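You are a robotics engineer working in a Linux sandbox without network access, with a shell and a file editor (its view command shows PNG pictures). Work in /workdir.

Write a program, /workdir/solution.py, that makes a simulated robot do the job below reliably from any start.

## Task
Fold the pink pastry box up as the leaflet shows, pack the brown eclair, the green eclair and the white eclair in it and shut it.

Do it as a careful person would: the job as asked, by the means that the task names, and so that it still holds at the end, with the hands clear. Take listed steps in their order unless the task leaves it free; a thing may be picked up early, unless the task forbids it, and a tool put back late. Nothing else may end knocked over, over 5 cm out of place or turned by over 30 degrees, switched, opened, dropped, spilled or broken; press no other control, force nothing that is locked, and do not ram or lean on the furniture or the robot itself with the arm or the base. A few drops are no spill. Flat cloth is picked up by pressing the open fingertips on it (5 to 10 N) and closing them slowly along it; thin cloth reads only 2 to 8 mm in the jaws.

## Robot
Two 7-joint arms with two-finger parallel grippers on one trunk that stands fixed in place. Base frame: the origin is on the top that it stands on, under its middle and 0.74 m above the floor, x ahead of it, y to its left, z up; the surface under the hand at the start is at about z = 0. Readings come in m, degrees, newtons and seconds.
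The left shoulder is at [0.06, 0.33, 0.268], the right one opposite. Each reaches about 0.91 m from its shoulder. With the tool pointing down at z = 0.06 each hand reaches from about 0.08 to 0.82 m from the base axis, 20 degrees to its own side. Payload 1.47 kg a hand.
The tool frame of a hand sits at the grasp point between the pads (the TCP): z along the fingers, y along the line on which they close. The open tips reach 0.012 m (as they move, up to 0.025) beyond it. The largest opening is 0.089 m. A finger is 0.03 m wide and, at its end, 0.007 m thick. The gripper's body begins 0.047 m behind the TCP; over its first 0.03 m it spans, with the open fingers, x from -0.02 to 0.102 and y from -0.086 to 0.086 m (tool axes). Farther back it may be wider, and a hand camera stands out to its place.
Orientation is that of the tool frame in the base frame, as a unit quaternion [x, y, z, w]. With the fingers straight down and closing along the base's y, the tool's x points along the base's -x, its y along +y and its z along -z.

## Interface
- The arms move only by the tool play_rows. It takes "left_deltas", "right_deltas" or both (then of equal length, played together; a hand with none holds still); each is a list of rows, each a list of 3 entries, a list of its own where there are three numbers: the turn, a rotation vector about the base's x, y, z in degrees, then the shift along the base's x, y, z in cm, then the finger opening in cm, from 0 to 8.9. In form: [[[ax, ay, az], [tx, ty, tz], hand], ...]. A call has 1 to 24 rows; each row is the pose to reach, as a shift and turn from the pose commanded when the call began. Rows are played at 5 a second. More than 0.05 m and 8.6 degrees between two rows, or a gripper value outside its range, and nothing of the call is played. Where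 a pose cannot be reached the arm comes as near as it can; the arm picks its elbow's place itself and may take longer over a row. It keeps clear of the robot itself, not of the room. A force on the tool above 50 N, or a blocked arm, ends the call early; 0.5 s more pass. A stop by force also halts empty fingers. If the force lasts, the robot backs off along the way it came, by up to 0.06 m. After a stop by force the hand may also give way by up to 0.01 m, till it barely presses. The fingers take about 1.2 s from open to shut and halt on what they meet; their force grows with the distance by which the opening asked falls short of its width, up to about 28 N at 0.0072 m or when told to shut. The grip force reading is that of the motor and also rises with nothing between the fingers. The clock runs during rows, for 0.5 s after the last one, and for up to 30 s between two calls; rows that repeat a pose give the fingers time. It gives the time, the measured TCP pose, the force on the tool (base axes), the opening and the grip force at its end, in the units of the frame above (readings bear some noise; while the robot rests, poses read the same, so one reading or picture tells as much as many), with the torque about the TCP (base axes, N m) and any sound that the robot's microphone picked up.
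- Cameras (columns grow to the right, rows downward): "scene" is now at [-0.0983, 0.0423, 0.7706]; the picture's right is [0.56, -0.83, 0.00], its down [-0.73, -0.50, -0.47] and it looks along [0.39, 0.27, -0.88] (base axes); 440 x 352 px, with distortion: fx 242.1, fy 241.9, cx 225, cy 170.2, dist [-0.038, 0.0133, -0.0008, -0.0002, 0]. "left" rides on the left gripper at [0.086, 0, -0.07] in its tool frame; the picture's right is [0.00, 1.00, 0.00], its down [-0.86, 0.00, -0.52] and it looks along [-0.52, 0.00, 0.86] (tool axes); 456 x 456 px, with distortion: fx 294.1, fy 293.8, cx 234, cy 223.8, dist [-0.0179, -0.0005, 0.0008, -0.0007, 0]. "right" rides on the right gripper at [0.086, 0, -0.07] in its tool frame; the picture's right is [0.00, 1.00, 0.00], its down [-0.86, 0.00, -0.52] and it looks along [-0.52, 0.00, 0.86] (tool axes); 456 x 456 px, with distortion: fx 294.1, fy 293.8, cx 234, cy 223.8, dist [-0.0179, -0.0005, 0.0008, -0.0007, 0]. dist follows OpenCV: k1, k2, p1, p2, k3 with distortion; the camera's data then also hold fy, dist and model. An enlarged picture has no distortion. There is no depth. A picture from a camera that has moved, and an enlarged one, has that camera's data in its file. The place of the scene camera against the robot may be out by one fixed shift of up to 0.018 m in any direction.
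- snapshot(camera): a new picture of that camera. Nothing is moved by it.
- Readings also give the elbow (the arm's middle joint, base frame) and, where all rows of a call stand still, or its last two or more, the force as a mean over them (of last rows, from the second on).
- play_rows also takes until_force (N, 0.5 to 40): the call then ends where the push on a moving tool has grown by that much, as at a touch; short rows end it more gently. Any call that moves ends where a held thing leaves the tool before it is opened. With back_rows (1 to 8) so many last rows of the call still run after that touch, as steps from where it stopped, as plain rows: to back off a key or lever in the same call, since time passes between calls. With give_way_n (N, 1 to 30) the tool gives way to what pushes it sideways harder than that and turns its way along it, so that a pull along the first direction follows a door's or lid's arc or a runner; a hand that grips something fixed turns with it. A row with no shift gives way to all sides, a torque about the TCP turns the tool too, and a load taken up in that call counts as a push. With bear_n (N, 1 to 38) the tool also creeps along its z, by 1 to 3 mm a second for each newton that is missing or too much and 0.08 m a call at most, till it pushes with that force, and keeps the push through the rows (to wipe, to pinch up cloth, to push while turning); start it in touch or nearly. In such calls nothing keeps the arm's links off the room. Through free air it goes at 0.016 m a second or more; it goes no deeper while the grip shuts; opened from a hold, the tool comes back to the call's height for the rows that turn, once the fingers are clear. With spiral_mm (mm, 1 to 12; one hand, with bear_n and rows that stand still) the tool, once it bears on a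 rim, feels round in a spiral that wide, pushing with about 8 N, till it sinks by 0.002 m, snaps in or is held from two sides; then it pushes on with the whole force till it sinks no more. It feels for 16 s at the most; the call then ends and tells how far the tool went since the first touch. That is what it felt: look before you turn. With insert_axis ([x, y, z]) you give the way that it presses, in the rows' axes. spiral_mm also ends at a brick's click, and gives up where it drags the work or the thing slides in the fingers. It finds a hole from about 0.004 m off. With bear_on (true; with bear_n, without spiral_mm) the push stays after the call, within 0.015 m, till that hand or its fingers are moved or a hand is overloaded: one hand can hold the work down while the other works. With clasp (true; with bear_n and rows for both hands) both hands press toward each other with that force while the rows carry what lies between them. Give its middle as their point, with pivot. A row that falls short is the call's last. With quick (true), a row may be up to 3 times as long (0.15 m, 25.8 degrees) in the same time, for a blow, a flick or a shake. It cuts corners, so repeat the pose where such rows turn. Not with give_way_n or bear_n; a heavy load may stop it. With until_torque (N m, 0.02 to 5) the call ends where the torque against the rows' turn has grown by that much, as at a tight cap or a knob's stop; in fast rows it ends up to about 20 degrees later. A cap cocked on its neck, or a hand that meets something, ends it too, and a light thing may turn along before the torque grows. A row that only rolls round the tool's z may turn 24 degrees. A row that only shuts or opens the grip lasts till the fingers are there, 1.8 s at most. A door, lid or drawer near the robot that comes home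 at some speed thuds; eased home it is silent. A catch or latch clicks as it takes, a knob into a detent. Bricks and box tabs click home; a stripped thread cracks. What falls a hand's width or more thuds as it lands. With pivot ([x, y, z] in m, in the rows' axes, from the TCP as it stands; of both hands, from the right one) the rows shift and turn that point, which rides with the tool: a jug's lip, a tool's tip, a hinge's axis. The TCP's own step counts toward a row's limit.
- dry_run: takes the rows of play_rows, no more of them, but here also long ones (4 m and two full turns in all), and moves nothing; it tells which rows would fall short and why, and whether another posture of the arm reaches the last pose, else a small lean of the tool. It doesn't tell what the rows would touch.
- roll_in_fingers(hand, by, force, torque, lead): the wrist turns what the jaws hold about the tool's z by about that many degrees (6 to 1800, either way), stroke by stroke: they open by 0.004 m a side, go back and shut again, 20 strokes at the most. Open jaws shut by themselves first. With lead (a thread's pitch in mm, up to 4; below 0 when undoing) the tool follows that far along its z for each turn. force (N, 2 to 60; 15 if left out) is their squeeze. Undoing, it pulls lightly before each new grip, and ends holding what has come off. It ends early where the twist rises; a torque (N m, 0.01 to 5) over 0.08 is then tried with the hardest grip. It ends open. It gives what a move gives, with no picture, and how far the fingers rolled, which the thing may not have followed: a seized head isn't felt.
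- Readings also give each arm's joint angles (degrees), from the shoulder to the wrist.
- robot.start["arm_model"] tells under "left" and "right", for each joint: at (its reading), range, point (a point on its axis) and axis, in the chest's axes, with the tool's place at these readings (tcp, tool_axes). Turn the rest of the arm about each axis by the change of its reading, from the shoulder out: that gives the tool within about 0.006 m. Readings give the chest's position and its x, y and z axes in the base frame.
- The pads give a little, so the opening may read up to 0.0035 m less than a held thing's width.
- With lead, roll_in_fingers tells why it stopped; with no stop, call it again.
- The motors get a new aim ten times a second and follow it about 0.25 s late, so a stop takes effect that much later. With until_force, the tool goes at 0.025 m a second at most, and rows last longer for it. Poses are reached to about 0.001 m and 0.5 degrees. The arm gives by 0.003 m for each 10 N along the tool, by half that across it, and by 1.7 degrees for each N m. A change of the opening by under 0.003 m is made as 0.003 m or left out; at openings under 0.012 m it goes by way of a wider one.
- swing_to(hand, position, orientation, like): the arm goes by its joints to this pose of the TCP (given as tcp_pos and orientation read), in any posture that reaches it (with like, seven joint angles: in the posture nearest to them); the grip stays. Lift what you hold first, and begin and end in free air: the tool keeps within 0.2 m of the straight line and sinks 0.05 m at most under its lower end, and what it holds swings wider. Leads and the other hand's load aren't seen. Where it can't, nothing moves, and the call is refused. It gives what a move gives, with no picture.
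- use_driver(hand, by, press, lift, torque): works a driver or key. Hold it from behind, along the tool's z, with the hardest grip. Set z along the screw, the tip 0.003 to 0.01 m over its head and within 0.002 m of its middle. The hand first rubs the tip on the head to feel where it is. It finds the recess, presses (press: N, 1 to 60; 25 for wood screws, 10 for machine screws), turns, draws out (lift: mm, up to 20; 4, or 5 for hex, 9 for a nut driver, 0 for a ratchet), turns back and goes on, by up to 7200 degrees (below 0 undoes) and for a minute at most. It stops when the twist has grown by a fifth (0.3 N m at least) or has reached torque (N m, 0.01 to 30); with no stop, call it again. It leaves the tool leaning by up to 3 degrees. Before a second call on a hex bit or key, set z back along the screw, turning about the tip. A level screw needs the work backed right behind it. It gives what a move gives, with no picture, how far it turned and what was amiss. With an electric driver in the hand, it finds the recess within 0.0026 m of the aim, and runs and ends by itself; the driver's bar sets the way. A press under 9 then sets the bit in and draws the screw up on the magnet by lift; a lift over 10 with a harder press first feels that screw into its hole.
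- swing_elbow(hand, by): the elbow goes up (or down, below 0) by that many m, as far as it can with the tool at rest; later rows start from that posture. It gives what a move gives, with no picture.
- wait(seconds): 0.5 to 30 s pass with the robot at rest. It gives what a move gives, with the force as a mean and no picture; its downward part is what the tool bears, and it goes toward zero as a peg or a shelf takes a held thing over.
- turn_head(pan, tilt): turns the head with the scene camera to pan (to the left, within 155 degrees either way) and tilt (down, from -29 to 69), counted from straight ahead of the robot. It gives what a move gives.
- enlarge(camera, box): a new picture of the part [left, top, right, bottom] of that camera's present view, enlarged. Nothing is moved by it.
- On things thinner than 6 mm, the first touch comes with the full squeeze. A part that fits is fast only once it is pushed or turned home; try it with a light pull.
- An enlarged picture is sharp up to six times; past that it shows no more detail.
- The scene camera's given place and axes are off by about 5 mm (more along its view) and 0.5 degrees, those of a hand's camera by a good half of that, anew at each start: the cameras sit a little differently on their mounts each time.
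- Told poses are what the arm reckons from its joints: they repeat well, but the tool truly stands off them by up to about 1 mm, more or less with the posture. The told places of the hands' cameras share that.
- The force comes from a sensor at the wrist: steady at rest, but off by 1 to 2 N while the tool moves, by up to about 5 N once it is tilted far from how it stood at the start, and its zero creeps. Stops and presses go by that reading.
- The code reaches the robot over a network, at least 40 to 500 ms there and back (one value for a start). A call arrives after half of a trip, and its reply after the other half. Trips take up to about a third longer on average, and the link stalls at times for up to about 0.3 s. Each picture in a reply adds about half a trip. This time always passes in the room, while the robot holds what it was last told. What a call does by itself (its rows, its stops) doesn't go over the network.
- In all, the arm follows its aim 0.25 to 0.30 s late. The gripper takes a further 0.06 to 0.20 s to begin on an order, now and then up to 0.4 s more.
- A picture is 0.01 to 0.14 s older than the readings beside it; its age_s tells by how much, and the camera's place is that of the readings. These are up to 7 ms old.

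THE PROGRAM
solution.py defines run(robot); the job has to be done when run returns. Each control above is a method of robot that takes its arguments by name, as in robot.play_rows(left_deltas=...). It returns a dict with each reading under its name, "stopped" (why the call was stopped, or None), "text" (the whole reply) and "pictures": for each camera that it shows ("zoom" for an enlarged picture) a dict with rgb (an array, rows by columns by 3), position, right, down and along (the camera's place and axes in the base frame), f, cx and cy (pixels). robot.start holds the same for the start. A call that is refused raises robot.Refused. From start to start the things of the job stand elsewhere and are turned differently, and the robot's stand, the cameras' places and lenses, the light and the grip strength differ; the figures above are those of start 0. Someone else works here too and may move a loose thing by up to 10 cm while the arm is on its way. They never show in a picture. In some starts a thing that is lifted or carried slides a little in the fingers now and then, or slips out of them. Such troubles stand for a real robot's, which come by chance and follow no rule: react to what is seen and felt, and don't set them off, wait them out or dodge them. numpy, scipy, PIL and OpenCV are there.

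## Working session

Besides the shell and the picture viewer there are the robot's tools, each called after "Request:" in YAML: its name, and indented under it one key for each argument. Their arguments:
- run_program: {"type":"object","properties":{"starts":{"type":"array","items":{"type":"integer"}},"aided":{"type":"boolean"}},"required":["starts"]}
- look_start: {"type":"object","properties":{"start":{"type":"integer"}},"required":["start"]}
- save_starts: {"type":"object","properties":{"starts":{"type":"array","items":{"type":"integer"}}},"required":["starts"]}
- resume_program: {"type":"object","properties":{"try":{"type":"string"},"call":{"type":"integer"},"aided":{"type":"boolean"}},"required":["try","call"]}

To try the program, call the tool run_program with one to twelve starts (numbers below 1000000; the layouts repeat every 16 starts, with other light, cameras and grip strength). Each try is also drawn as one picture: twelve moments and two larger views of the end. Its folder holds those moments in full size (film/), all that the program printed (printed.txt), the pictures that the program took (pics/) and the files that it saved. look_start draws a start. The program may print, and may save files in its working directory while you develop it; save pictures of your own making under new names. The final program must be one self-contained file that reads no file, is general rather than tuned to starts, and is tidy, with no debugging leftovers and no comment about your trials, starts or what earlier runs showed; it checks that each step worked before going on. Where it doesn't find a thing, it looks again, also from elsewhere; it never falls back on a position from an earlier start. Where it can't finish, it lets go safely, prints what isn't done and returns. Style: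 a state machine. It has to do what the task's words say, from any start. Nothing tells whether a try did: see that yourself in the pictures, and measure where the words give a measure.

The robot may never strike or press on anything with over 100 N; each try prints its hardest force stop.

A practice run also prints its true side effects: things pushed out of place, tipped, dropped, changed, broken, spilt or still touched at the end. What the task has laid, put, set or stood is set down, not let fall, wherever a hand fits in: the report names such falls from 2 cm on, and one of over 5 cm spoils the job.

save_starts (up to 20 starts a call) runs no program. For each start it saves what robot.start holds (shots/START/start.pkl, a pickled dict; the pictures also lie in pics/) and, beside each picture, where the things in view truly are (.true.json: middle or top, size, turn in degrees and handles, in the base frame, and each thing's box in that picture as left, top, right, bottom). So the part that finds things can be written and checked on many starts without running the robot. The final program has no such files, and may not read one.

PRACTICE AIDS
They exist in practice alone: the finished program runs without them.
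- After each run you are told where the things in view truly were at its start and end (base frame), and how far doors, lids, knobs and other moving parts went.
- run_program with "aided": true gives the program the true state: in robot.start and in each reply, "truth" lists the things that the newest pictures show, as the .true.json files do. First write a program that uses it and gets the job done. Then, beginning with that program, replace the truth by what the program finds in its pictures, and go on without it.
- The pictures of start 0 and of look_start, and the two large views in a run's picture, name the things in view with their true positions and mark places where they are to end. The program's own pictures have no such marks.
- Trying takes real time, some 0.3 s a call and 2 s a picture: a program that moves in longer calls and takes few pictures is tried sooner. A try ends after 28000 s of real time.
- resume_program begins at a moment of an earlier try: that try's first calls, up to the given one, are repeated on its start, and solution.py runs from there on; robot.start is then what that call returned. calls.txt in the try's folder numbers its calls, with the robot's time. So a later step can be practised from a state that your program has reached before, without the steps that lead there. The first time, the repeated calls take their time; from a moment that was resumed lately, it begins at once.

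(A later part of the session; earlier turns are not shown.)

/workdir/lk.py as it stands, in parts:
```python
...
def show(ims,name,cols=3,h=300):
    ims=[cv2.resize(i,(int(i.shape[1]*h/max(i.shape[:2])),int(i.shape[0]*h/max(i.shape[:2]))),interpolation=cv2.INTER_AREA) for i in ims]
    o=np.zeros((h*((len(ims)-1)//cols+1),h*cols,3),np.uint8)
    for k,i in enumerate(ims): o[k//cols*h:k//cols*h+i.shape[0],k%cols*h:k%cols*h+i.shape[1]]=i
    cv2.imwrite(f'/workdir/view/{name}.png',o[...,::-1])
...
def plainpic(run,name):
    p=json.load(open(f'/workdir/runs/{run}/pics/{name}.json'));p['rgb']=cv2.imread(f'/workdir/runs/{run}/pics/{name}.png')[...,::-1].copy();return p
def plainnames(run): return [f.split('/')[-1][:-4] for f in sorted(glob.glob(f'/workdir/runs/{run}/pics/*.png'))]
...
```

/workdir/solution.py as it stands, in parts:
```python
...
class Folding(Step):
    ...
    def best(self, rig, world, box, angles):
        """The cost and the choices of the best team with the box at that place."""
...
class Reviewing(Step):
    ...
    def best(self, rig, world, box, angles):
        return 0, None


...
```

Request:
run_program:
  starts: [120,121,122,123,124,125,126,127,128,129,130,131]

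```text
start 120: the program ran to its end; ended at 1491 s after 731 calls; force stops 0; side effects: none; picture: runs/083_start120/film.png
truly, at the start (base frame, m): pink pastry box middle [0.098, 0.137, 0.002], turned 126.0 degrees; eclair middle [0.378, 0.317, 0.017], turned 152.0 degrees; pink pastry box inside top [0.097, 0.136, 0.003], turned 126.0 degrees; eclair middle [0.318, 0.345, 0.017], turned 155.0 degrees; eclair middle [0.259, 0.373, 0.017], turned 158.0 degrees; leaflet middle [0.303, -0.037, 0.133], turned -134.0 degrees; eclair tray middle [0.318, 0.345, 0.005], turned 155.0 degrees; pink pastry box left front ear middle [0.235, 0.11, 0.002], turned to -0.0 degrees (shut 90.0, open 0.0); pink pastry box left side middle [0.158, 0.054, 0.002], turned to -0.0 degrees (shut 90.0, open 0.0); pink pastry box inner wall middle [0.221, 0.226, 0.002], turned to 0.0 degrees (shut 90.0, open 0.0); pink pastry box wall top middle [0.198, 0.21, 0.002], turned to -0.0 degrees (shut 90.0, open 0.0); pink pastry box front wall middle [0.175, 0.193, 0.002], turned to -0.0 degrees (shut 90.0, open 0.0); door lever middle [0.371, 0.882, 0.281], turned to -0.0 degrees (shut 0.0, open 40.0); pink pastry box left back ear middle [0.082, -0.001, 0.002], turned to 0.0 degrees (shut 90.0, open 0.0); pink pastry box right front ear middle [0.115, 0.275, 0.002], turned to -0.0 degrees (shut 90.0, open 0.0)
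truly, at the end (base frame, m): pink pastry box middle [0.093, 0.131, 0.002], turned -125.0 degrees
truly, parts that move: pink pastry box left front ear turns from 90 (shut) to 0 (open) degrees: -0 at the start, -3.4 to 121.6 on the way, 89.6 at the end; pink pastry box left side turns from 90 (shut) to 0 (open) degrees: -0 at the start, -0 to 136.5 on the way, 89.5 at the end; pink pastry box inner wall turns from 90 (shut) to 0 (open) degrees: 0 at the start, 0 to 134.7 on the way, 99.8 at the end; pink pastry box wall top turns from 90 (shut) to 0 (open) degrees: -0 at the start, -1.2 to 81.5 on the way, 79.3 at the end; pink pastry box front wall turns from 90 (shut) to 0 (open) degrees: -0 at the start, -0.1 to 100 on the way, 89.5 at the end; door lever turns from 0 (shut) to 40 (open) degrees: -0 at the start, -0 to -0 on the way, -0 at the end; pink pastry box left back ear turns from 90 (shut) to 0 (open) degrees: 0 at the start, -3.3 to 90 on the way, 89.4 at the end; pink pastry box right front ear turns from 90 (shut) to 0 (open) degrees: -0 at the start, -1.9 to 121.6 on the way, 89.6 at the end
The box is folded, packed and shut.

start 121: the simulator could not run this start; take another

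start 122: the program ran to its end; ended at 1169 s after 596 calls; force stops 0; side effects: none; picture: runs/083_start122/film.png
truly, at the start (base frame, m): pink pastry box middle [0.123, 0.168, 0.002], turned -171.0 degrees; eclair middle [0.194, 0.508, 0.017], turned 173.0 degrees; pink pastry box inside top [0.124, 0.166, 0.003], turned -171.0 degrees; eclair middle [0.128, 0.513, 0.017], turned 176.0 degrees; eclair middle [0.062, 0.518, 0.017], turned 179.0 degrees; door lever middle [-0.161, 0.886, 0.281], turned to -0.0 degrees (shut 0.0, open 40.0); pink pastry box left lid wing middle [0.242, -0.004, 0.002], turned to 0.0 degrees (shut 90.0, open 0.0); leaflet middle [0.427, 0.29, 0.133], turned -69.0 degrees; pink pastry box left back ear middle [0.239, 0.09, 0.002], turned to 0.0 degrees (shut 90.0, open 0.0); pink pastry box left side middle [0.224, 0.183, 0.002], turned to -0.0 degrees (shut 90.0, open 0.0); pink pastry box lid middle [0.151, -0.015, 0.002], turned to 0.0 degrees (shut 90.0, open 0.0); eclair tray middle [0.128, 0.513, 0.005], turned 176.0 degrees; pink pastry box back wall middle [0.138, 0.074, 0.002], turned to -0.0 degrees (shut 90.0, open 0.0); pink pastry box lid flap middle [0.164, -0.098, 0.002], turned to 0.0 degrees (shut 90.0, open 0.0); pink pastry box left front ear middle [0.21, 0.277, 0.002], turned to -0.0 degrees (shut 90.0, open 0.0); pink pastry box right lid wing middle [0.062, -0.031, 0.002], turned to 0.0 degrees (shut 90.0, open 0.0)
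truly, at the end (base frame, m): pink pastry box middle [0.298, 0.052, 0.002], turned -175.0 degrees; pink pastry box inside top [0.298, 0.05, 0.003], turned -175.0 degrees
truly, parts that move: door lever turns from 0 (shut) to 40 (open) degrees: -0 at the start, -0 to -0 on the way, -0 at the end; pink pastry box left lid wing turns from 90 (shut) to 0 (open) degrees: 0 at the start, 0 to 167.7 on the way, 87.9 at the end; pink pastry box left back ear turns from 90 (shut) to 0 (open) degrees: 0 at the start, -2.1 to 90 on the way, 89.7 at the end; pink pastry box left side turns from 90 (shut) to 0 (open) degrees: -0 at the start, -0 to 135.6 on the way, 89.5 at the end; pink pastry box lid turns from 90 (shut) to 0 (open) degrees: 0 at the start, -1.9 to 93.7 on the way, 93.7 at the end; pink pastry box back wall turns from 90 (shut) to 0 (open) degrees: -0 at the start, -1 to 90.5 on the way, 87.6 at the end; pink pastry box lid flap turns from 90 (shut) to 0 (open) degrees: 0 at the start, 0 to 99.1 on the way, 86 at the end; pink pastry box left front ear turns from 90 (shut) to 0 (open) degrees: -0 at the start, -2.1 to 121.3 on the way, 89.6 at the end
The box is folded, packed and shut.

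start 123: the program ran to its end; ended at 1248 s after 653 calls; force stops 0; side effects: none; picture: runs/083_start123/film.png
truly, at the start (base frame, m): pink pastry box middle [0.221, 0.239, 0.002], turned 145.0 degrees; eclair middle [0.329, 0.484, 0.017], turned -14.0 degrees; pink pastry box inside top [0.22, 0.237, 0.003], turned 145.0 degrees; eclair middle [0.394, 0.472, 0.017], turned -11.0 degrees; eclair middle [0.459, 0.46, 0.017], turned -8.0 degrees; leaflet middle [0.346, 0.014, 0.133], turned -127.0 degrees; pink pastry box left back ear middle [0.251, 0.103, 0.002], turned to 0.0 degrees (shut 90.0, open 0.0); pink pastry box left lid wing middle [0.189, 0.033, 0.002], turned to 0.0 degrees (shut 90.0, open 0.0); pink pastry box left side middle [0.305, 0.181, 0.002], turned to -0.0 degrees (shut 90.0, open 0.0); pink pastry box back wall middle [0.167, 0.161, 0.002], turned to -0.0 degrees (shut 90.0, open 0.0); pink pastry box lid middle [0.116, 0.087, 0.002], turned to 0.0 degrees (shut 90.0, open 0.0); pink pastry box left front ear middle [0.359, 0.259, 0.002], turned to -0.0 degrees (shut 90.0, open 0.0); pink pastry box lid flap middle [0.068, 0.017, 0.002], turned to 0.0 degrees (shut 90.0, open 0.0); eclair tray middle [0.394, 0.472, 0.005], turned -11.0 degrees; pink pastry box front wall middle [0.275, 0.317, 0.002], turned to -0.0 degrees (shut 90.0, open 0.0); pink pastry box right lid wing middle [0.04, 0.136, 0.002], turned to 0.0 degrees (shut 90.0, open 0.0)
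truly, at the end (base frame, m): pink pastry box middle [0.262, 0.277, 0.002], turned -171.0 degrees
truly, parts that move: pink pastry box left back ear turns from 90 (shut) to 0 (open) degrees: 0 at the start, -0.9 to 90 on the way, 89.5 at the end; pink pastry box left lid wing turns from 90 (shut) to 0 (open) degrees: 0 at the start, 0 to 169.7 on the way, 87.9 at the end; pink pastry box left side turns from 90 (shut) to 0 (open) degrees: -0 at the start, -0 to 134.7 on the way, 89.3 at the end; pink pastry box back wall turns from 90 (shut) to 0 (open) degrees: -0 at the start, -0.8 to 90.5 on the way, 87.5 at the end; pink pastry box lid turns from 90 (shut) to 0 (open) degrees: 0 at the start, -1.7 to 92.8 on the way, 92.8 at the end; pink pastry box left front ear turns from 90 (shut) to 0 (open) degrees: -0 at the start, -0.9 to 120.4 on the way, 89.6 at the end; pink pastry box lid flap turns from 90 (shut) to 0 (open) degrees: 0 at the start, 0 to 100.9 on the way, 86.9 at the end; pink pastry box front wall turns from 90 (shut) to 0 (open) degrees: -0 at the start, -0.1 to 99.4 on the way, 89.5 at the end
The box is folded, packed and shut.

start 124: the program ran to its end; ended at 1532 s after 715 calls; force stops 0; side effects: none; picture: runs/083_start124/film.png
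truly, at the start (base frame, m): pink pastry box middle [0.128, -0.177, 0.002], turned 25.0 degrees; eclair middle [0.082, -0.585, 0.017], turned 114.0 degrees; pink pastry box inside top [0.127, -0.175, 0.003], turned 25.0 degrees; eclair middle [0.051, -0.526, 0.017], turned 117.0 degrees; eclair middle [0.021, -0.468, 0.017], turned 120.0 degrees; door lever middle [0.361, -0.886, 0.281], turned to -0.0 degrees (shut 0.0, open 40.0); pink pastry box right side middle [0.22, -0.134, 0.002], turned to -0.0 degrees (shut 90.0, open 0.0); pink pastry box right back ear middle [0.18, -0.048, 0.002], turned to 0.0 degrees (shut 90.0, open 0.0); pink pastry box right front ear middle [0.26, -0.22, 0.002], turned to -0.0 degrees (shut 90.0, open 0.0); eclair tray middle [0.051, -0.526, 0.005], turned 117.0 degrees; pink pastry box right lid wing middle [0.131, 0.031, 0.002], turned to 0.0 degrees (shut 90.0, open 0.0)
truly, at the end (base frame, m): pink pastry box middle [0.17, -0.159, 0.002], turned -76.0 degrees; pink pastry box inside top [0.171, -0.159, 0.003], turned -76.0 degrees
truly, parts that move: door lever turns from 0 (shut) to 40 (open) degrees: -0 at the start, -0 to -0 on the way, -0 at the end; pink pastry box right side turns from 90 (shut) to 0 (open) degrees: -0 at the start, -0 to 136.1 on the way, 89.4 at the end; pink pastry box right back ear turns from 90 (shut) to 0 (open) degrees: 0 at the start, -2.8 to 90 on the way, 89.6 at the end; pink pastry box right front ear turns from 90 (shut) to 0 (open) degrees: -0 at the start, -2.8 to 121.3 on the way, 89.6 at the end; pink pastry box right lid wing turns from 90 (shut) to 0 (open) degrees: 0 at the start, 0 to 167.5 on the way, 87.9 at the end; pink pastry box inner wall turns from 90 (shut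) to 0 (open) degrees: 0 at the start, 0 to 124.8 on the way, 95.7 at the end; pink pastry box wall top turns from 90 (shut) to 0 (open) degrees: -0 at the start, -0.3 to 85.4 on the way, 83.4 at the end; pink pastry box front wall turns from 90 (shut) to 0 (open) degrees: -0 at the start, -0.1 to 99.9 on the way, 89.5 at the end
The box is folded, packed and shut.

start 125: the program ran to its end; ended at 1456 s after 651 calls; force stops 0; side effects: none; picture: runs/083_start125/film.png
truly, at the start (base frame, m): pink pastry box middle [0.186, 0.207, 0.002], turned 146.0 degrees; eclair middle [0.423, 0.427, 0.017], turned 126.0 degrees; pink pastry box inside top [0.185, 0.206, 0.003], turned 146.0 degrees; eclair middle [0.382, 0.478, 0.017], turned 129.0 degrees; eclair middle [0.341, 0.53, 0.017], turned 132.0 degrees; leaflet middle [0.438, 0.11, 0.133], turned -123.0 degrees; eclair tray middle [0.382, 0.478, 0.005], turned 129.0 degrees; pink pastry box left back ear middle [0.218, 0.072, 0.002], turned to 0.0 degrees (shut 90.0, open 0.0); pink pastry box left side middle [0.271, 0.15, 0.002], turned to -0.0 degrees (shut 90.0, open 0.0); pink pastry box left lid wing middle [0.156, 0.001, 0.002], turned to 0.0 degrees (shut 90.0, open 0.0); pink pastry box left front ear middle [0.324, 0.228, 0.002], turned to -0.0 degrees (shut 90.0, open 0.0); pink pastry box back wall middle [0.133, 0.129, 0.002], turned to -0.0 degrees (shut 90.0, open 0.0); pink pastry box inner wall middle [0.272, 0.333, 0.002], turned to 0.0 degrees (shut 90.0, open 0.0); pink pastry box lid middle [0.083, 0.055, 0.002], turned to 0.0 degrees (shut 90.0, open 0.0); pink pastry box wall top middle [0.256, 0.309, 0.002], turned to -0.0 degrees (shut 90.0, open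 0.0); pink pastry box front wall middle [0.239, 0.285, 0.002], turned to -0.0 degrees (shut 90.0, open 0.0)
truly, at the end (base frame, m): pink pastry box middle [0.24, 0.294, 0.002], turned -171.0 degrees
truly, parts that move: pink pastry box left back ear turns from 90 (shut) to 0 (open) degrees: 0 at the start, -2.7 to 90 on the way, 89.6 at the end; pink pastry box left side turns from 90 (shut) to 0 (open) degrees: -0 at the start, -0 to 136.1 on the way, 89.5 at the end; pink pastry box left lid wing turns from 90 (shut) to 0 (open) degrees: 0 at the start, 0 to 167.4 on the way, 87.9 at the end; pink pastry box left front ear turns from 90 (shut) to 0 (open) degrees: -0 at the start, -2.7 to 117.7 on the way, 89.6 at the end; pink pastry box back wall turns from 90 (shut) to 0 (open) degrees: -0 at the start, -0.8 to 90.5 on the way, 87.6 at the end; pink pastry box inner wall turns from 90 (shut) to 0 (open) degrees: 0 at the start, 0 to 128 on the way, 93.2 at the end; pink pastry box lid turns from 90 (shut) to 0 (open) degrees: 0 at the start, -1.7 to 93.7 on the way, 93.7 at the end; pink pastry box wall top turns from 90 (shut) to 0 (open) degrees: -0 at the start, -0.3 to 87.9 on the way, 86 at the end
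The box is folded, packed and shut.

start 126: the program ran to its end; ended at 1176 s after 612 calls; force stops 0; side effects: none; picture: runs/083_start126/film.png
truly, at the start (base frame, m): pink pastry box middle [0.127, 0.189, 0.002], turned 124.0 degrees; eclair middle [0.35, 0.5, 0.017], turned -11.0 degrees; pink pastry box inside top [0.125, 0.188, 0.003], turned 124.0 degrees; eclair middle [0.415, 0.49, 0.017], turned -8.0 degrees; eclair middle [0.48, 0.481, 0.017], turned -5.0 degrees; leaflet middle [0.345, 0.009, 0.133], turned -154.0 degrees; eclair tray middle [0.415, 0.49, 0.005], turned -8.0 degrees; pink pastry box left front ear middle [0.262, 0.156, 0.002], turned to -0.0 degrees (shut 90.0, open 0.0); pink pastry box left side middle [0.183, 0.104, 0.002], turned to -0.0 degrees (shut 90.0, open 0.0); pink pastry box inner wall middle [0.254, 0.273, 0.002], turned to 0.0 degrees (shut 90.0, open 0.0); pink pastry box wall top middle [0.23, 0.257, 0.002], turned to -0.0 degrees (shut 90.0, open 0.0); pink pastry box right front ear middle [0.15, 0.326, 0.002], turned to -0.0 degrees (shut 90.0, open 0.0)
truly, at the end (base frame, m): pink pastry box middle [0.367, 0.244, 0.002], turned 179.0 degrees
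truly, parts that move: pink pastry box left front ear turns from 90 (shut) to 0 (open) degrees: -0 at the start, -3.1 to 122.3 on the way, 89.6 at the end; pink pastry box left side turns from 90 (shut) to 0 (open) degrees: -0 at the start, -0 to 136.3 on the way, 89.3 at the end; pink pastry box inner wall turns from 90 (shut) to 0 (open) degrees: 0 at the start, 0 to 125.3 on the way, 96.2 at the end; pink pastry box wall top turns from 90 (shut) to 0 (open) degrees: -0 at the start, -1 to 84.6 on the way, 82.9 at the end; pink pastry box right front ear turns from 90 (shut) to 0 (open) degrees: -0 at the start, -5 to 122.2 on the way, 89.6 at the end; pink pastry box front wall turns from 90 (shut) to 0 (open) degrees: -0 at the start, -0.1 to 100.1 on the way, 89.5 at the end; pink pastry box right side turns from 90 (shut) to 0 (open) degrees: -0 at the start, -0 to 137.4 on the way, 89.3 at the end; pink pastry box left back ear turns from 90 (shut) to 0 (open) degrees: 0 at the start, -3.1 to 90 on the way, 89.6 at the end
The box is folded, packed and shut.

start 127: the program ran to its end; ended at 1413 s after 672 calls; force stops 0; side effects: none; picture: runs/083_start127/film.png
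truly, at the start (base frame, m): pink pastry box middle [0.169, 0.172, 0.002], turned 121.0 degrees; eclair middle [0.33, 0.411, 0.017], turned -50.0 degrees; pink pastry box inside top [0.168, 0.171, 0.003], turned 121.0 degrees; eclair middle [0.375, 0.363, 0.017], turned -47.0 degrees; eclair middle [0.42, 0.315, 0.017], turned -44.0 degrees; leaflet middle [0.35, 0.003, 0.133], turned -133.0 degrees; pink pastry box left front ear middle [0.303, 0.133, 0.002], turned to -0.0 degrees (shut 90.0, open 0.0); eclair tray middle [0.375, 0.363, 0.005], turned -47.0 degrees; pink pastry box left side middle [0.222, 0.085, 0.002], turned to -0.0 degrees (shut 90.0, open 0.0); pink pastry box wall top middle [0.276, 0.236, 0.002], turned to -0.0 degrees (shut 90.0, open 0.0); pink pastry box inner wall middle [0.3, 0.25, 0.002], turned to 0.0 degrees (shut 90.0, open 0.0); pink pastry box front wall middle [0.251, 0.221, 0.002], turned to -0.0 degrees (shut 90.0, open 0.0); pink pastry box left back ear middle [0.141, 0.036, 0.002], turned to 0.0 degrees (shut 90.0, open 0.0); pink pastry box right front ear middle [0.199, 0.309, 0.002], turned to -0.0 degrees (shut 90.0, open 0.0); pink pastry box back wall middle [0.088, 0.124, 0.002], turned to -0.0 degrees (shut 90.0, open 0.0); pink pastry box right side middle [0.117, 0.26, 0.002], turned to -0.0 degrees (shut 90.0, open 0.0)
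truly, at the end (base frame, m): pink pastry box middle [0.121, 0.149, 0.002], turned -112.0 degrees
truly, parts that move: pink pastry box left front ear turns from 90 (shut) to 0 (open) degrees: -0 at the start, -5.2 to 118 on the way, 89.6 at the end; pink pastry box left side turns from 90 (shut) to 0 (open) degrees: -0 at the start, -0 to 137.6 on the way, 89.5 at the end; pink pastry box wall top turns from 90 (shut) to 0 (open) degrees: -0 at the start, -0.2 to 83 on the way, 81 at the end; pink pastry box inner wall turns from 90 (shut) to 0 (open) degrees: 0 at the start, 0 to 129.4 on the way, 98.1 at the end; pink pastry box front wall turns from 90 (shut) to 0 (open) degrees: -0 at the start, -0 to 98.4 on the way, 89.5 at the end; pink pastry box left back ear turns from 90 (shut) to 0 (open) degrees: 0 at the start, -5.2 to 90 on the way, 89.5 at the end; pink pastry box right front ear turns from 90 (shut) to 0 (open) degrees: -0 at the start, -3.8 to 117.5 on the way, 89.6 at the end; pink pastry box back wall turns from 90 (shut) to 0 (open) degrees: -0 at the start, -0.8 to 90.5 on the way, 87.6 at the end
The box is folded, packed and shut.

start 128: the program ran to its end; ended at 1414 s after 732 calls; force stops 0; side effects: none; picture: runs/083_start128/film.png
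truly, at the start (base frame, m): pink pastry box middle [0.124, 0.187, 0.002], turned 143.0 degrees; eclair middle [0.293, 0.477, 0.017], turned 42.0 degrees; pink pastry box inside top [0.123, 0.186, 0.003], turned 143.0 degrees; eclair middle [0.34, 0.524, 0.017], turned 45.0 degrees; eclair middle [0.387, 0.57, 0.017], turned 48.0 degrees; leaflet middle [0.281, 0.016, 0.133], turned -132.0 degrees; pink pastry box left front ear middle [0.262, 0.202, 0.002], turned to -0.0 degrees (shut 90.0, open 0.0); pink pastry box left side middle [0.206, 0.126, 0.002], turned to -0.0 degrees (shut 90.0, open 0.0); pink pastry box left back ear middle [0.15, 0.05, 0.002], turned to 0.0 degrees (shut 90.0, open 0.0); pink pastry box front wall middle [0.18, 0.263, 0.002], turned to -0.0 degrees (shut 90.0, open 0.0); pink pastry box wall top middle [0.198, 0.286, 0.002], turned to -0.0 degrees (shut 90.0, open 0.0); pink pastry box inner wall middle [0.215, 0.309, 0.002], turned to 0.0 degrees (shut 90.0, open 0.0); door lever middle [0.442, 0.953, 0.281], turned to -0.0 degrees (shut 0.0, open 40.0); pink pastry box left lid wing middle [0.085, -0.018, 0.002], turned to 0.0 degrees (shut 90.0, open 0.0)
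truly, at the end (base frame, m): pink pastry box middle [0.514, -0.038, 0.002], turned 128.0 degrees; pink pastry box inside top [0.513, -0.039, 0.003], turned 128.0 degrees
truly, parts that move: pink pastry box left front ear turns from 90 (shut) to 0 (open) degrees: -0 at the start, -4.3 to 119.8 on the way, 89.6 at the end; pink pastry box left side turns from 90 (shut) to 0 (open) degrees: -0 at the start, -0 to 137 on the way, 89.4 at the end; pink pastry box left back ear turns from 90 (shut) to 0 (open) degrees: 0 at the start, -4.3 to 90 on the way, 89.5 at the end; pink pastry box front wall turns from 90 (shut) to 0 (open) degrees: -0 at the start, -0.1 to 99.2 on the way, 89.5 at the end; pink pastry box wall top turns from 90 (shut) to 0 (open) degrees: -0 at the start, -0.3 to 84.6 on the way, 82.4 at the end; pink pastry box inner wall turns from 90 (shut) to 0 (open) degrees: 0 at the start, 0 to 130.2 on the way, 96.7 at the end; door lever turns from 0 (shut) to 40 (open) degrees: -0 at the start, -0 to -0 on the way, -0 at the end; pink pastry box left lid wing turns from 90 (shut) to 0 (open) degrees: 0 at the start, 0 to 168.3 on the way, 87.9 at the end
The box is folded, packed and shut.

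start 129: the program ran to its end; ended at 1065 s after 568 calls; force stops 0; side effects: none; picture: runs/083_start129/film.png
truly, at the start (base frame, m): pink pastry box middle [0.204, -0.129, 0.002], turned -20.0 degrees; eclair middle [0.161, -0.476, 0.017], turned -180.0 degrees; pink pastry box inside top [0.205, -0.128, 0.003], turned -20.0 degrees; eclair middle [0.095, -0.48, 0.017], turned -177.0 degrees; eclair middle [0.029, -0.484, 0.017], turned -174.0 degrees; pink pastry box right lid wing middle [0.354, 0.016, 0.002], turned to 0.0 degrees (shut 90.0, open 0.0); pink pastry box right back ear middle [0.332, -0.075, 0.002], turned to 0.0 degrees (shut 90.0, open 0.0); pink pastry box right side middle [0.301, -0.164, 0.002], turned to -0.0 degrees (shut 90.0, open 0.0); pink pastry box lid middle [0.267, 0.044, 0.002], turned to 0.0 degrees (shut 90.0, open 0.0); pink pastry box back wall middle [0.236, -0.04, 0.002], turned to -0.0 degrees (shut 90.0, open 0.0); pink pastry box lid flap middle [0.296, 0.124, 0.002], turned to 0.0 degrees (shut 90.0, open 0.0); pink pastry box right front ear middle [0.268, -0.253, 0.002], turned to -0.0 degrees (shut 90.0, open 0.0); pink pastry box left lid wing middle [0.182, 0.078, 0.002], turned to 0.0 degrees (shut 90.0, open 0.0); eclair tray middle [0.095, -0.48, 0.005], turned -177.0 degrees; pink pastry box left back ear middle [0.14, -0.006, 0.002], turned to 0.0 degrees (shut 90.0, open 0.0); pink pastry box front wall middle [0.172, -0.219, 0.002], turned to -0.0 degrees (shut 90.0, open 0.0)
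truly, at the end (base frame, m): pink pastry box middle [0.278, -0.135, 0.002], turned 0.0 degrees; pink pastry box inside top [0.278, -0.133, 0.003], turned 0.0 degrees
truly, parts that move: pink pastry box right lid wing turns from 90 (shut) to 0 (open) degrees: 0 at the start, 0 to 168.9 on the way, 87.9 at the end; pink pastry box right back ear turns from 90 (shut) to 0 (open) degrees: 0 at the start, -3.3 to 90 on the way, 89.7 at the end; pink pastry box right side turns from 90 (shut) to 0 (open) degrees: -0 at the start, -0 to 136.4 on the way, 89.5 at the end; pink pastry box lid turns from 90 (shut) to 0 (open) degrees: 0 at the start, -1.8 to 94 on the way, 94 at the end; pink pastry box back wall turns from 90 (shut) to 0 (open) degrees: -0 at the start, -0.8 to 90.5 on the way, 87.6 at the end; pink pastry box lid flap turns from 90 (shut) to 0 (open) degrees: 0 at the start, 0 to 99 on the way, 85.8 at the end; pink pastry box right front ear turns from 90 (shut) to 0 (open) degrees: -0 at the start, -3.4 to 119.6 on the way, 89.6 at the end; pink pastry box left lid wing turns from 90 (shut) to 0 (open) degrees: 0 at the start, 0 to 169.1 on the way, 87.9 at the end
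The box is folded, packed and shut.

start 130: the program ran to its end; ended at 1253 s after 643 calls; force stops 0; side effects: none; picture: runs/083_start130/film.png
truly, at the start (base frame, m): pink pastry box middle [0.163, 0.171, 0.002], turned 147.0 degrees; eclair middle [0.442, 0.492, 0.017], turned 150.0 degrees; pink pastry box inside top [0.162, 0.17, 0.003], turned 147.0 degrees; eclair middle [0.383, 0.522, 0.017], turned 153.0 degrees; eclair middle [0.325, 0.552, 0.017], turned 156.0 degrees; leaflet middle [0.321, 0.001, 0.133], turned -127.0 degrees; pink pastry box left side middle [0.249, 0.116, 0.002], turned to -0.0 degrees (shut 90.0, open 0.0); pink pastry box left back ear middle [0.198, 0.037, 0.002], turned to 0.0 degrees (shut 90.0, open 0.0); pink pastry box left front ear middle [0.3, 0.196, 0.002], turned to -0.0 degrees (shut 90.0, open 0.0); pink pastry box left lid wing middle [0.139, -0.036, 0.002], turned to 0.0 degrees (shut 90.0, open 0.0); eclair tray middle [0.383, 0.522, 0.005], turned 153.0 degrees; pink pastry box back wall middle [0.112, 0.091, 0.002], turned to -0.0 degrees (shut 90.0, open 0.0); pink pastry box front wall middle [0.214, 0.251, 0.002], turned to -0.0 degrees (shut 90.0, open 0.0); pink pastry box wall top middle [0.229, 0.275, 0.002], turned to -0.0 degrees (shut 90.0, open 0.0); pink pastry box lid middle [0.063, 0.016, 0.002], turned to 0.0 degrees (shut 90.0, open 0.0); pink pastry box inner wall middle [0.244, 0.299, 0.002], turned to 0.0 degrees (shut 90.0, open 0.0)
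truly, at the end (base frame, m): pink pastry box middle [0.249, 0.283, 0.002], turned -180.0 degrees
truly, parts that move: pink pastry box left side turns from 90 (shut) to 0 (open) degrees: -0 at the start, -0 to 135.9 on the way, 89.3 at the end; pink pastry box left back ear turns from 90 (shut) to 0 (open) degrees: 0 at the start, -2.4 to 90 on the way, 89.6 at the end; pink pastry box left front ear turns from 90 (shut) to 0 (open) degrees: -0 at the start, -2.4 to 119.6 on the way, 89.6 at the end; pink pastry box left lid wing turns from 90 (shut) to 0 (open) degrees: 0 at the start, 0 to 167.7 on the way, 87.9 at the end; pink pastry box back wall turns from 90 (shut) to 0 (open) degrees: -0 at the start, -0.8 to 90.5 on the way, 87.5 at the end; pink pastry box front wall turns from 90 (shut) to 0 (open) degrees: -0 at the start, -0.1 to 99 on the way, 89.5 at the end; pink pastry box wall top turns from 90 (shut) to 0 (open) degrees: -0 at the start, -0.3 to 85.4 on the way, 83.5 at the end; pink pastry box lid turns from 90 (shut) to 0 (open) degrees: 0 at the start, -1.8 to 93.1 on the way, 93.1 at the end
The box is folded, packed and shut.

start 131: the program ran to its end; ended at 2068 s after 822 calls; force stops 0; side effects: none; picture: runs/083_start131/film.png
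truly, at the start (base frame, m): pink pastry box middle [0.087, -0.156, 0.002], turned -27.0 degrees; eclair middle [0.06, -0.521, 0.017], turned -31.0 degrees; pink pastry box inside top [0.088, -0.155, 0.003], turned -27.0 degrees; eclair middle [0.119, -0.551, 0.017], turned -28.0 degrees; eclair middle [0.178, -0.581, 0.017], turned -24.0 degrees; door lever middle [0.361, -0.886, 0.281], turned to -0.0 degrees (shut 0.0, open 40.0); pink pastry box right lid wing middle [0.253, -0.03, 0.002], turned to 0.0 degrees (shut 90.0, open 0.0); eclair tray middle [0.119, -0.551, 0.005], turned -28.0 degrees; pink pastry box right back ear middle [0.221, -0.118, 0.002], turned to 0.0 degrees (shut 90.0, open 0.0); pink pastry box lid middle [0.17, 0.008, 0.002], turned to 0.0 degrees (shut 90.0, open 0.0); pink pastry box lid flap middle [0.208, 0.084, 0.002], turned to 0.0 degrees (shut 90.0, open 0.0); pink pastry box right side middle [0.178, -0.202, 0.002], turned to -0.0 degrees (shut 90.0, open 0.0); pink pastry box back wall middle [0.13, -0.072, 0.002], turned to -0.0 degrees (shut 90.0, open 0.0)
truly, at the end (base frame, m): pink pastry box middle [0.167, -0.106, 0.002], turned -81.0 degrees
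truly, parts that move: door lever turns from 0 (shut) to 40 (open) degrees: -0 at the start, -0 to -0 on the way, -0 at the end; pink pastry box right lid wing turns from 90 (shut) to 0 (open) degrees: 0 at the start, 0 to 167.3 on the way, 88 at the end; pink pastry box right back ear turns from 90 (shut) to 0 (open) degrees: 0 at the start, -0.1 to 90 on the way, 89.5 at the end; pink pastry box lid turns from 90 (shut) to 0 (open) degrees: 0 at the start, -1.6 to 93.8 on the way, 93.8 at the end; pink pastry box lid flap turns from 90 (shut) to 0 (open) degrees: 0 at the start, 0 to 98.6 on the way, 86 at the end; pink pastry box right side turns from 90 (shut) to 0 (open) degrees: -0 at the start, -0 to 132.1 on the way, 89.5 at the end; pink pastry box back wall turns from 90 (shut) to 0 (open) degrees: -0 at the start, -1.1 to 90.5 on the way, 87.6 at the end; pink pastry box inner wall turns from 90 (shut) to 0 (open) degrees: 0 at the start, 0 to 133.2 on the way, 97.3 at the end
FOLD: folding the right side has not worked
FOLD: an arm came to another posture than planned
The box is folded, packed and shut.
```

```bash
cd /workdir && ls runs/083_start120 runs/083_start120/film && ls runs/083_start120/pics | tail -24 && python3 -c "
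from PIL import Image;import glob
for f in sorted(glob.glob('runs/083_start120/film/*'))[-3:]+['runs/083_start120/film.png']: print(f,Image.open(f).size)"; grep -n "def plain" -A4 lk.py | cut -c1-220
```

```text
runs/083_start120:
calls.txt
film
film.png
pics
printed.txt
solution.py

runs/083_start120/film:
00_0s.png
01_19s.png
02_85s.png
03_126s.png
04_221s.png
05_307s.png
06_504s.png
07_709s.png
08_938s.png
09_1115s.png
10_1321s.png
11_1491s.png
711_left.json
711_left.png
712_right.json
712_right.png
713_zoom.json
713_zoom.png
733_left.json
733_left.png
734_right.json
734_right.png
735_zoom.json
735_zoom.png
752_left.json
752_left.png
753_right.json
753_right.png
754_zoom.json
754_zoom.png
765_zoom.json
765_zoom.png
772_zoom.json
772_zoom.png
781_zoom.json
781_zoom.png
runs/083_start120/film/09_1115s.png (640, 400)
runs/083_start120/film/10_1321s.png (640, 400)
runs/083_start120/film/11_1491s.png (640, 400)
runs/083_start120/film.png (1280, 1000)
100:def plainpic(run,name):
101-    p=json.load(open(f'/workdir/runs/{run}/pics/{name}.json'));p['rgb']=cv2.imread(f'/workdir/runs/{run}/pics/{name}.png')[...,::-1].copy();return p
102:def plainnames(run): return [f.split('/')[-1][:-4] for f in sorted(glob.glob(f'/workdir/runs/{run}/pics/*.png'))]
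103-REST=[Postures(h,[15,-25,0,75,0,130,0.]).spheres(.089)[0] for h in HANDS]
104:def plainview(run,name,w=None,hulls=REST,off=None):
105-    cam=name.split('_')[1].replace('zoom','scene');return View(cam,plainpic(run,name),hulls,np.zeros(9) if off is None else off[CAMERAS.index(cam)],w.leaflet if w else NOWHERE)
106-def camtool(p):
107-    A=np.array([p['right'],p['down'],p['along']]).T;B=np.array([[0,1,0],[-.86,0,-.52],[-.52,0,.86]]).T;B=B/length(B.T);T=A@B.T;return np.array(p['position'])-T@[.086,0,-.07],T
108:def plainsurvey(run):
109-    w=World();vs=[plainview(run,n) for n in plainnames(run)[3:10]];w.table,c=find_table(vs[:5]);w.leaflet,l=find_leaflet(vs,table_poses(w,.02,range(0,360,8)))
110-    if abs(wrap(w.leaflet.yaw-w.table.yaw))>90: w.table=w.table.moved(0,0,180)
111-    e=Eyes(None,w);b=find_box(vs,w,table_poses(w,.025,range(0,360,8)))[0];a=e.fit_blank(vs,b)
112-    print(run,'table',w.table.pose,round(c,2),'leaflet',w.leaflet.pose,round(l,2),'box',w.box.pose,round(a,2));return w,e,vs
--
115:def plainsurvey(run):
116-    N=plainnames(run);hulls=[Postures(h,restjoints(run,n)).spheres(.089)[0] for h,n in zip(HANDS,N[8:10])];w=World();e=Eyes(None,w);it=iter(N[3:])
117-    e.view=lambda *a:View(a[0],plainpic(run,next(it)),hulls,e.offsets[CAMERAS.index(a[0])],w.leaflet);e.head_view=lambda pan:e.view('scene')
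118-    vs=e.survey();print(run,'table',w.table.pose,'leaflet',w.leaflet.pose,'box',w.box.pose);return w,e,vs
119-def handhull(run,n):
```

```bash
cd /workdir && ./py <<'E'
import json
END={120:(.093,.131),122:(.298,.052),123:(.262,.277),124:(.17,-.159),125:(.24,.294),126:(.367,.244),127:(.121,.149),128:(.514,-.038),129:(.278,-.135),130:(.249,.283),131:(.167,-.106)}
A,B=[],[]
for s,c in END.items():
    r=f'083_start{s}';Z_=[n for n in plainnames(r) if 'zoom' in n]
    for out,n in((A,Z_[-2]),(B,Z_[-1])):
        im=plainpic(r,n)['rgb'].copy();cv2.putText(im,f'{s}',(5,40),0,1.3,(255,255,0),3);out.append(im)
show(A,'a',4,330);show(B,'b',4,330)
show([cv2.imread(sorted(glob.glob(f'/workdir/runs/083_start{s}/film/*'))[-1])[...,::-1] for s in END],'c',3,500)
im=cv2.imread('/workdir/view/c.png');cv2.imwrite('/workdir/view/c.png',np.vstack([im[k*500:k*500+313] for k in range(4)]))
E
```

```text
(no output)
```

View /workdir/view/a.png

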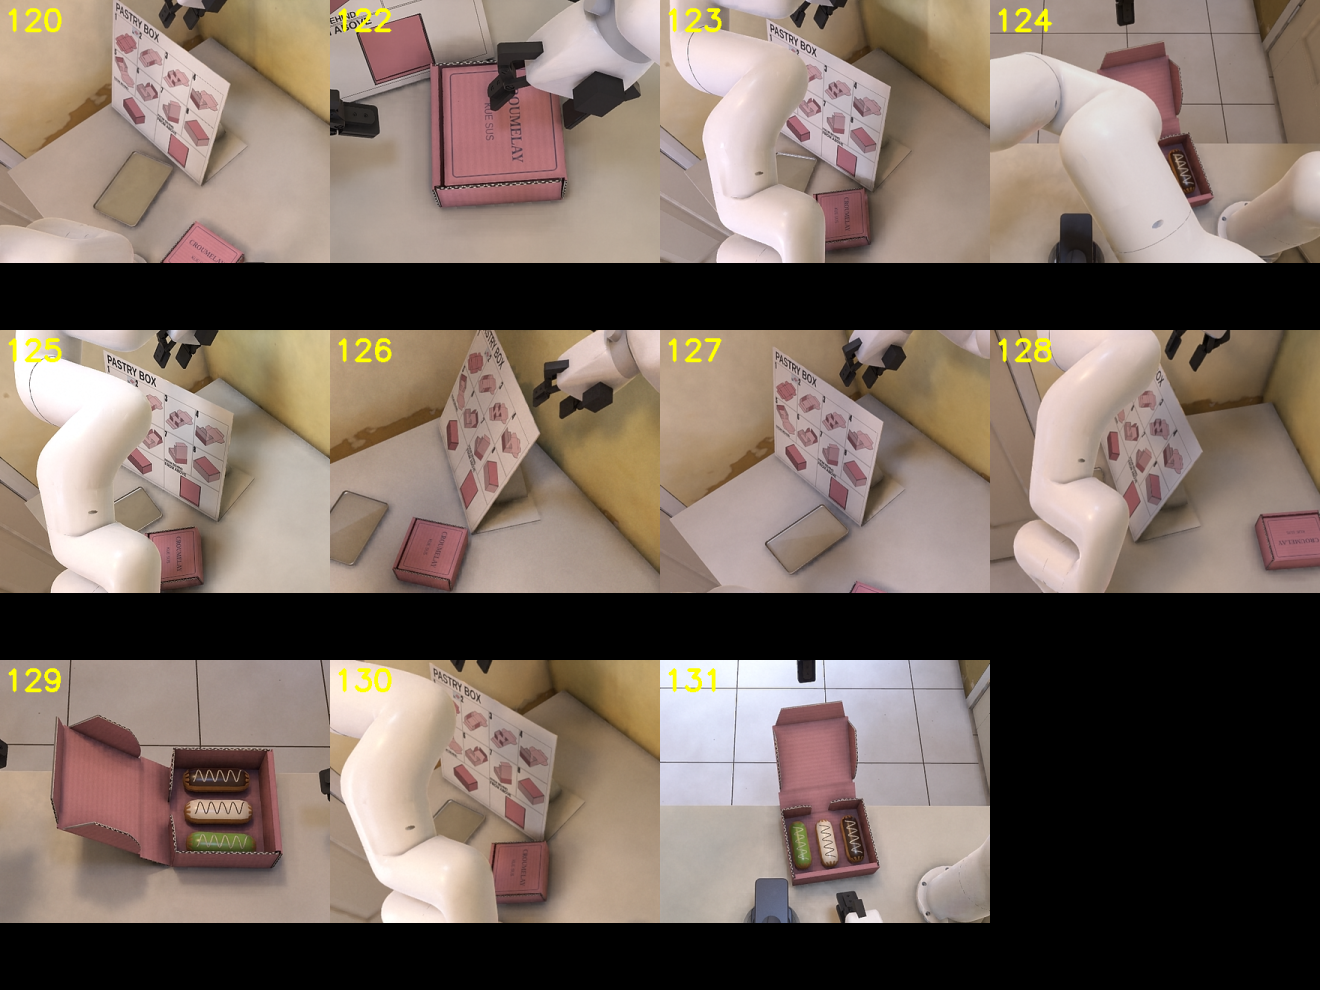

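View /workdir/view/b.png

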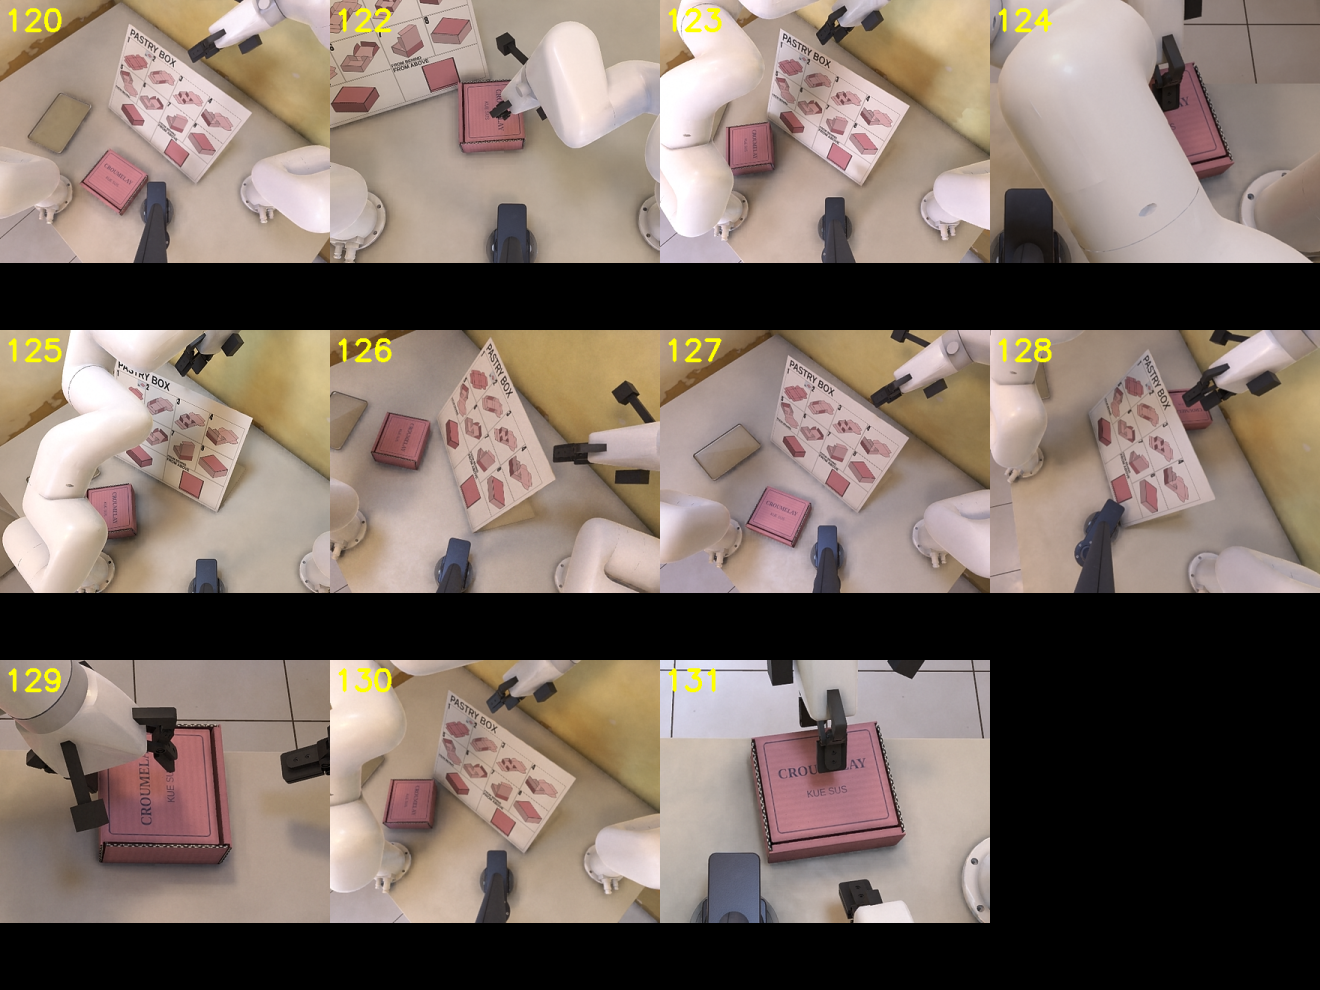

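View /workdir/view/c.png

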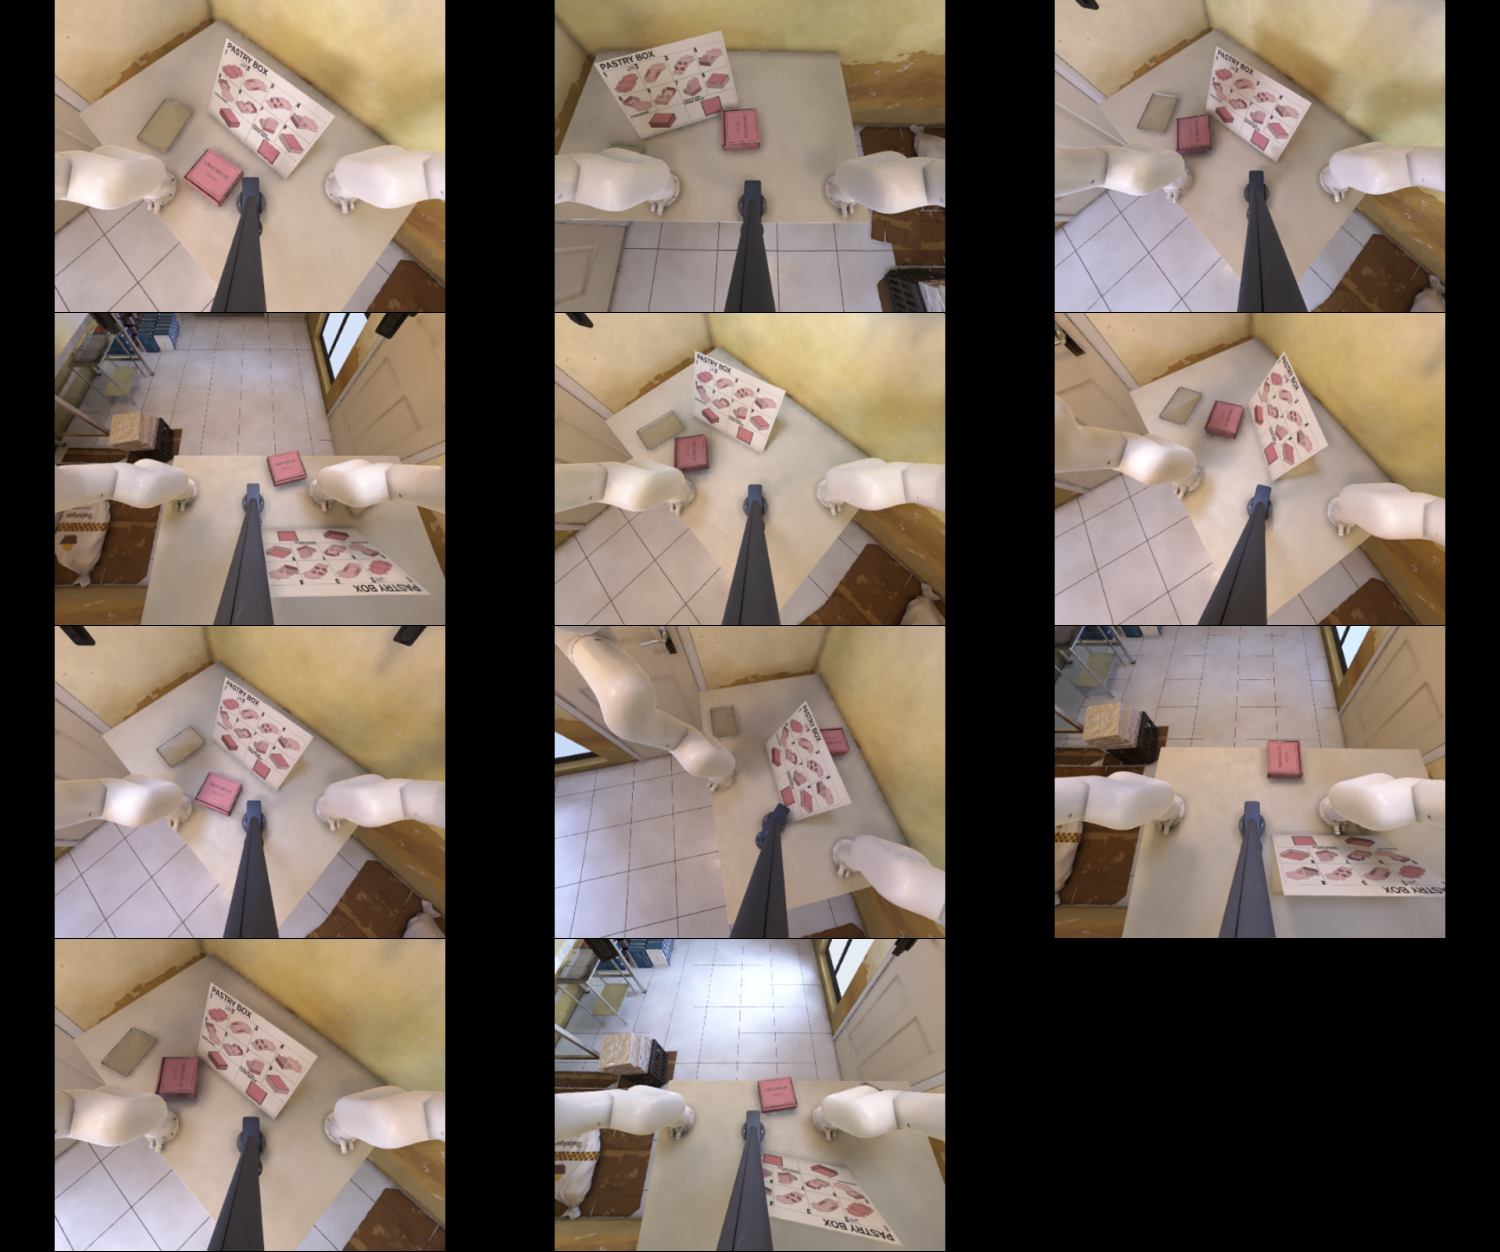

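```bash
cd /workdir && ./py <<'E'
A=[]
for s in (120,122,123,124,125,126,127,128,129,130,131):
    r=f'083_start{s}';best=[]
    for n in plainnames(r)[-16:]:
        im=plainpic(r,n)['rgb'];h=cv2.cvtColor(im,cv2.COLOR_RGB2HSV)
        g=((h[...,0]>30)&(h[...,0]<60)&(h[...,1]>110)&(h[...,2]>50)).sum()
        if g>300: best.append((n,g))
    n=max([b for b in best[-4:]],key=lambda b:b[1])[0]
    im=plainpic(r,n)['rgb'].copy();cv2.putText(im,f'{s}',(5,40),0,1.3,(255,255,0),3);A.append(im)
show(A,'a',4,300)
E
cmp solution.py runs/083_start131/solution.py && echo same; cat runs/083_start1*/printed.txt | sort | uniq -c; grep -il "thud\|left the tool\|leaves the tool" runs/083_start1*/calls.txt; head -3 runs/083_start120/calls.txt | cut -c1-200
```

```text
same
      1 FOLD: an arm came to another posture than planned
      1 FOLD: folding the right side has not worked
     11 The box is folded, packed and shut.
1 2.0 s swing_to
2 3.9 s swing_to
3 5.4 s swing_to
```

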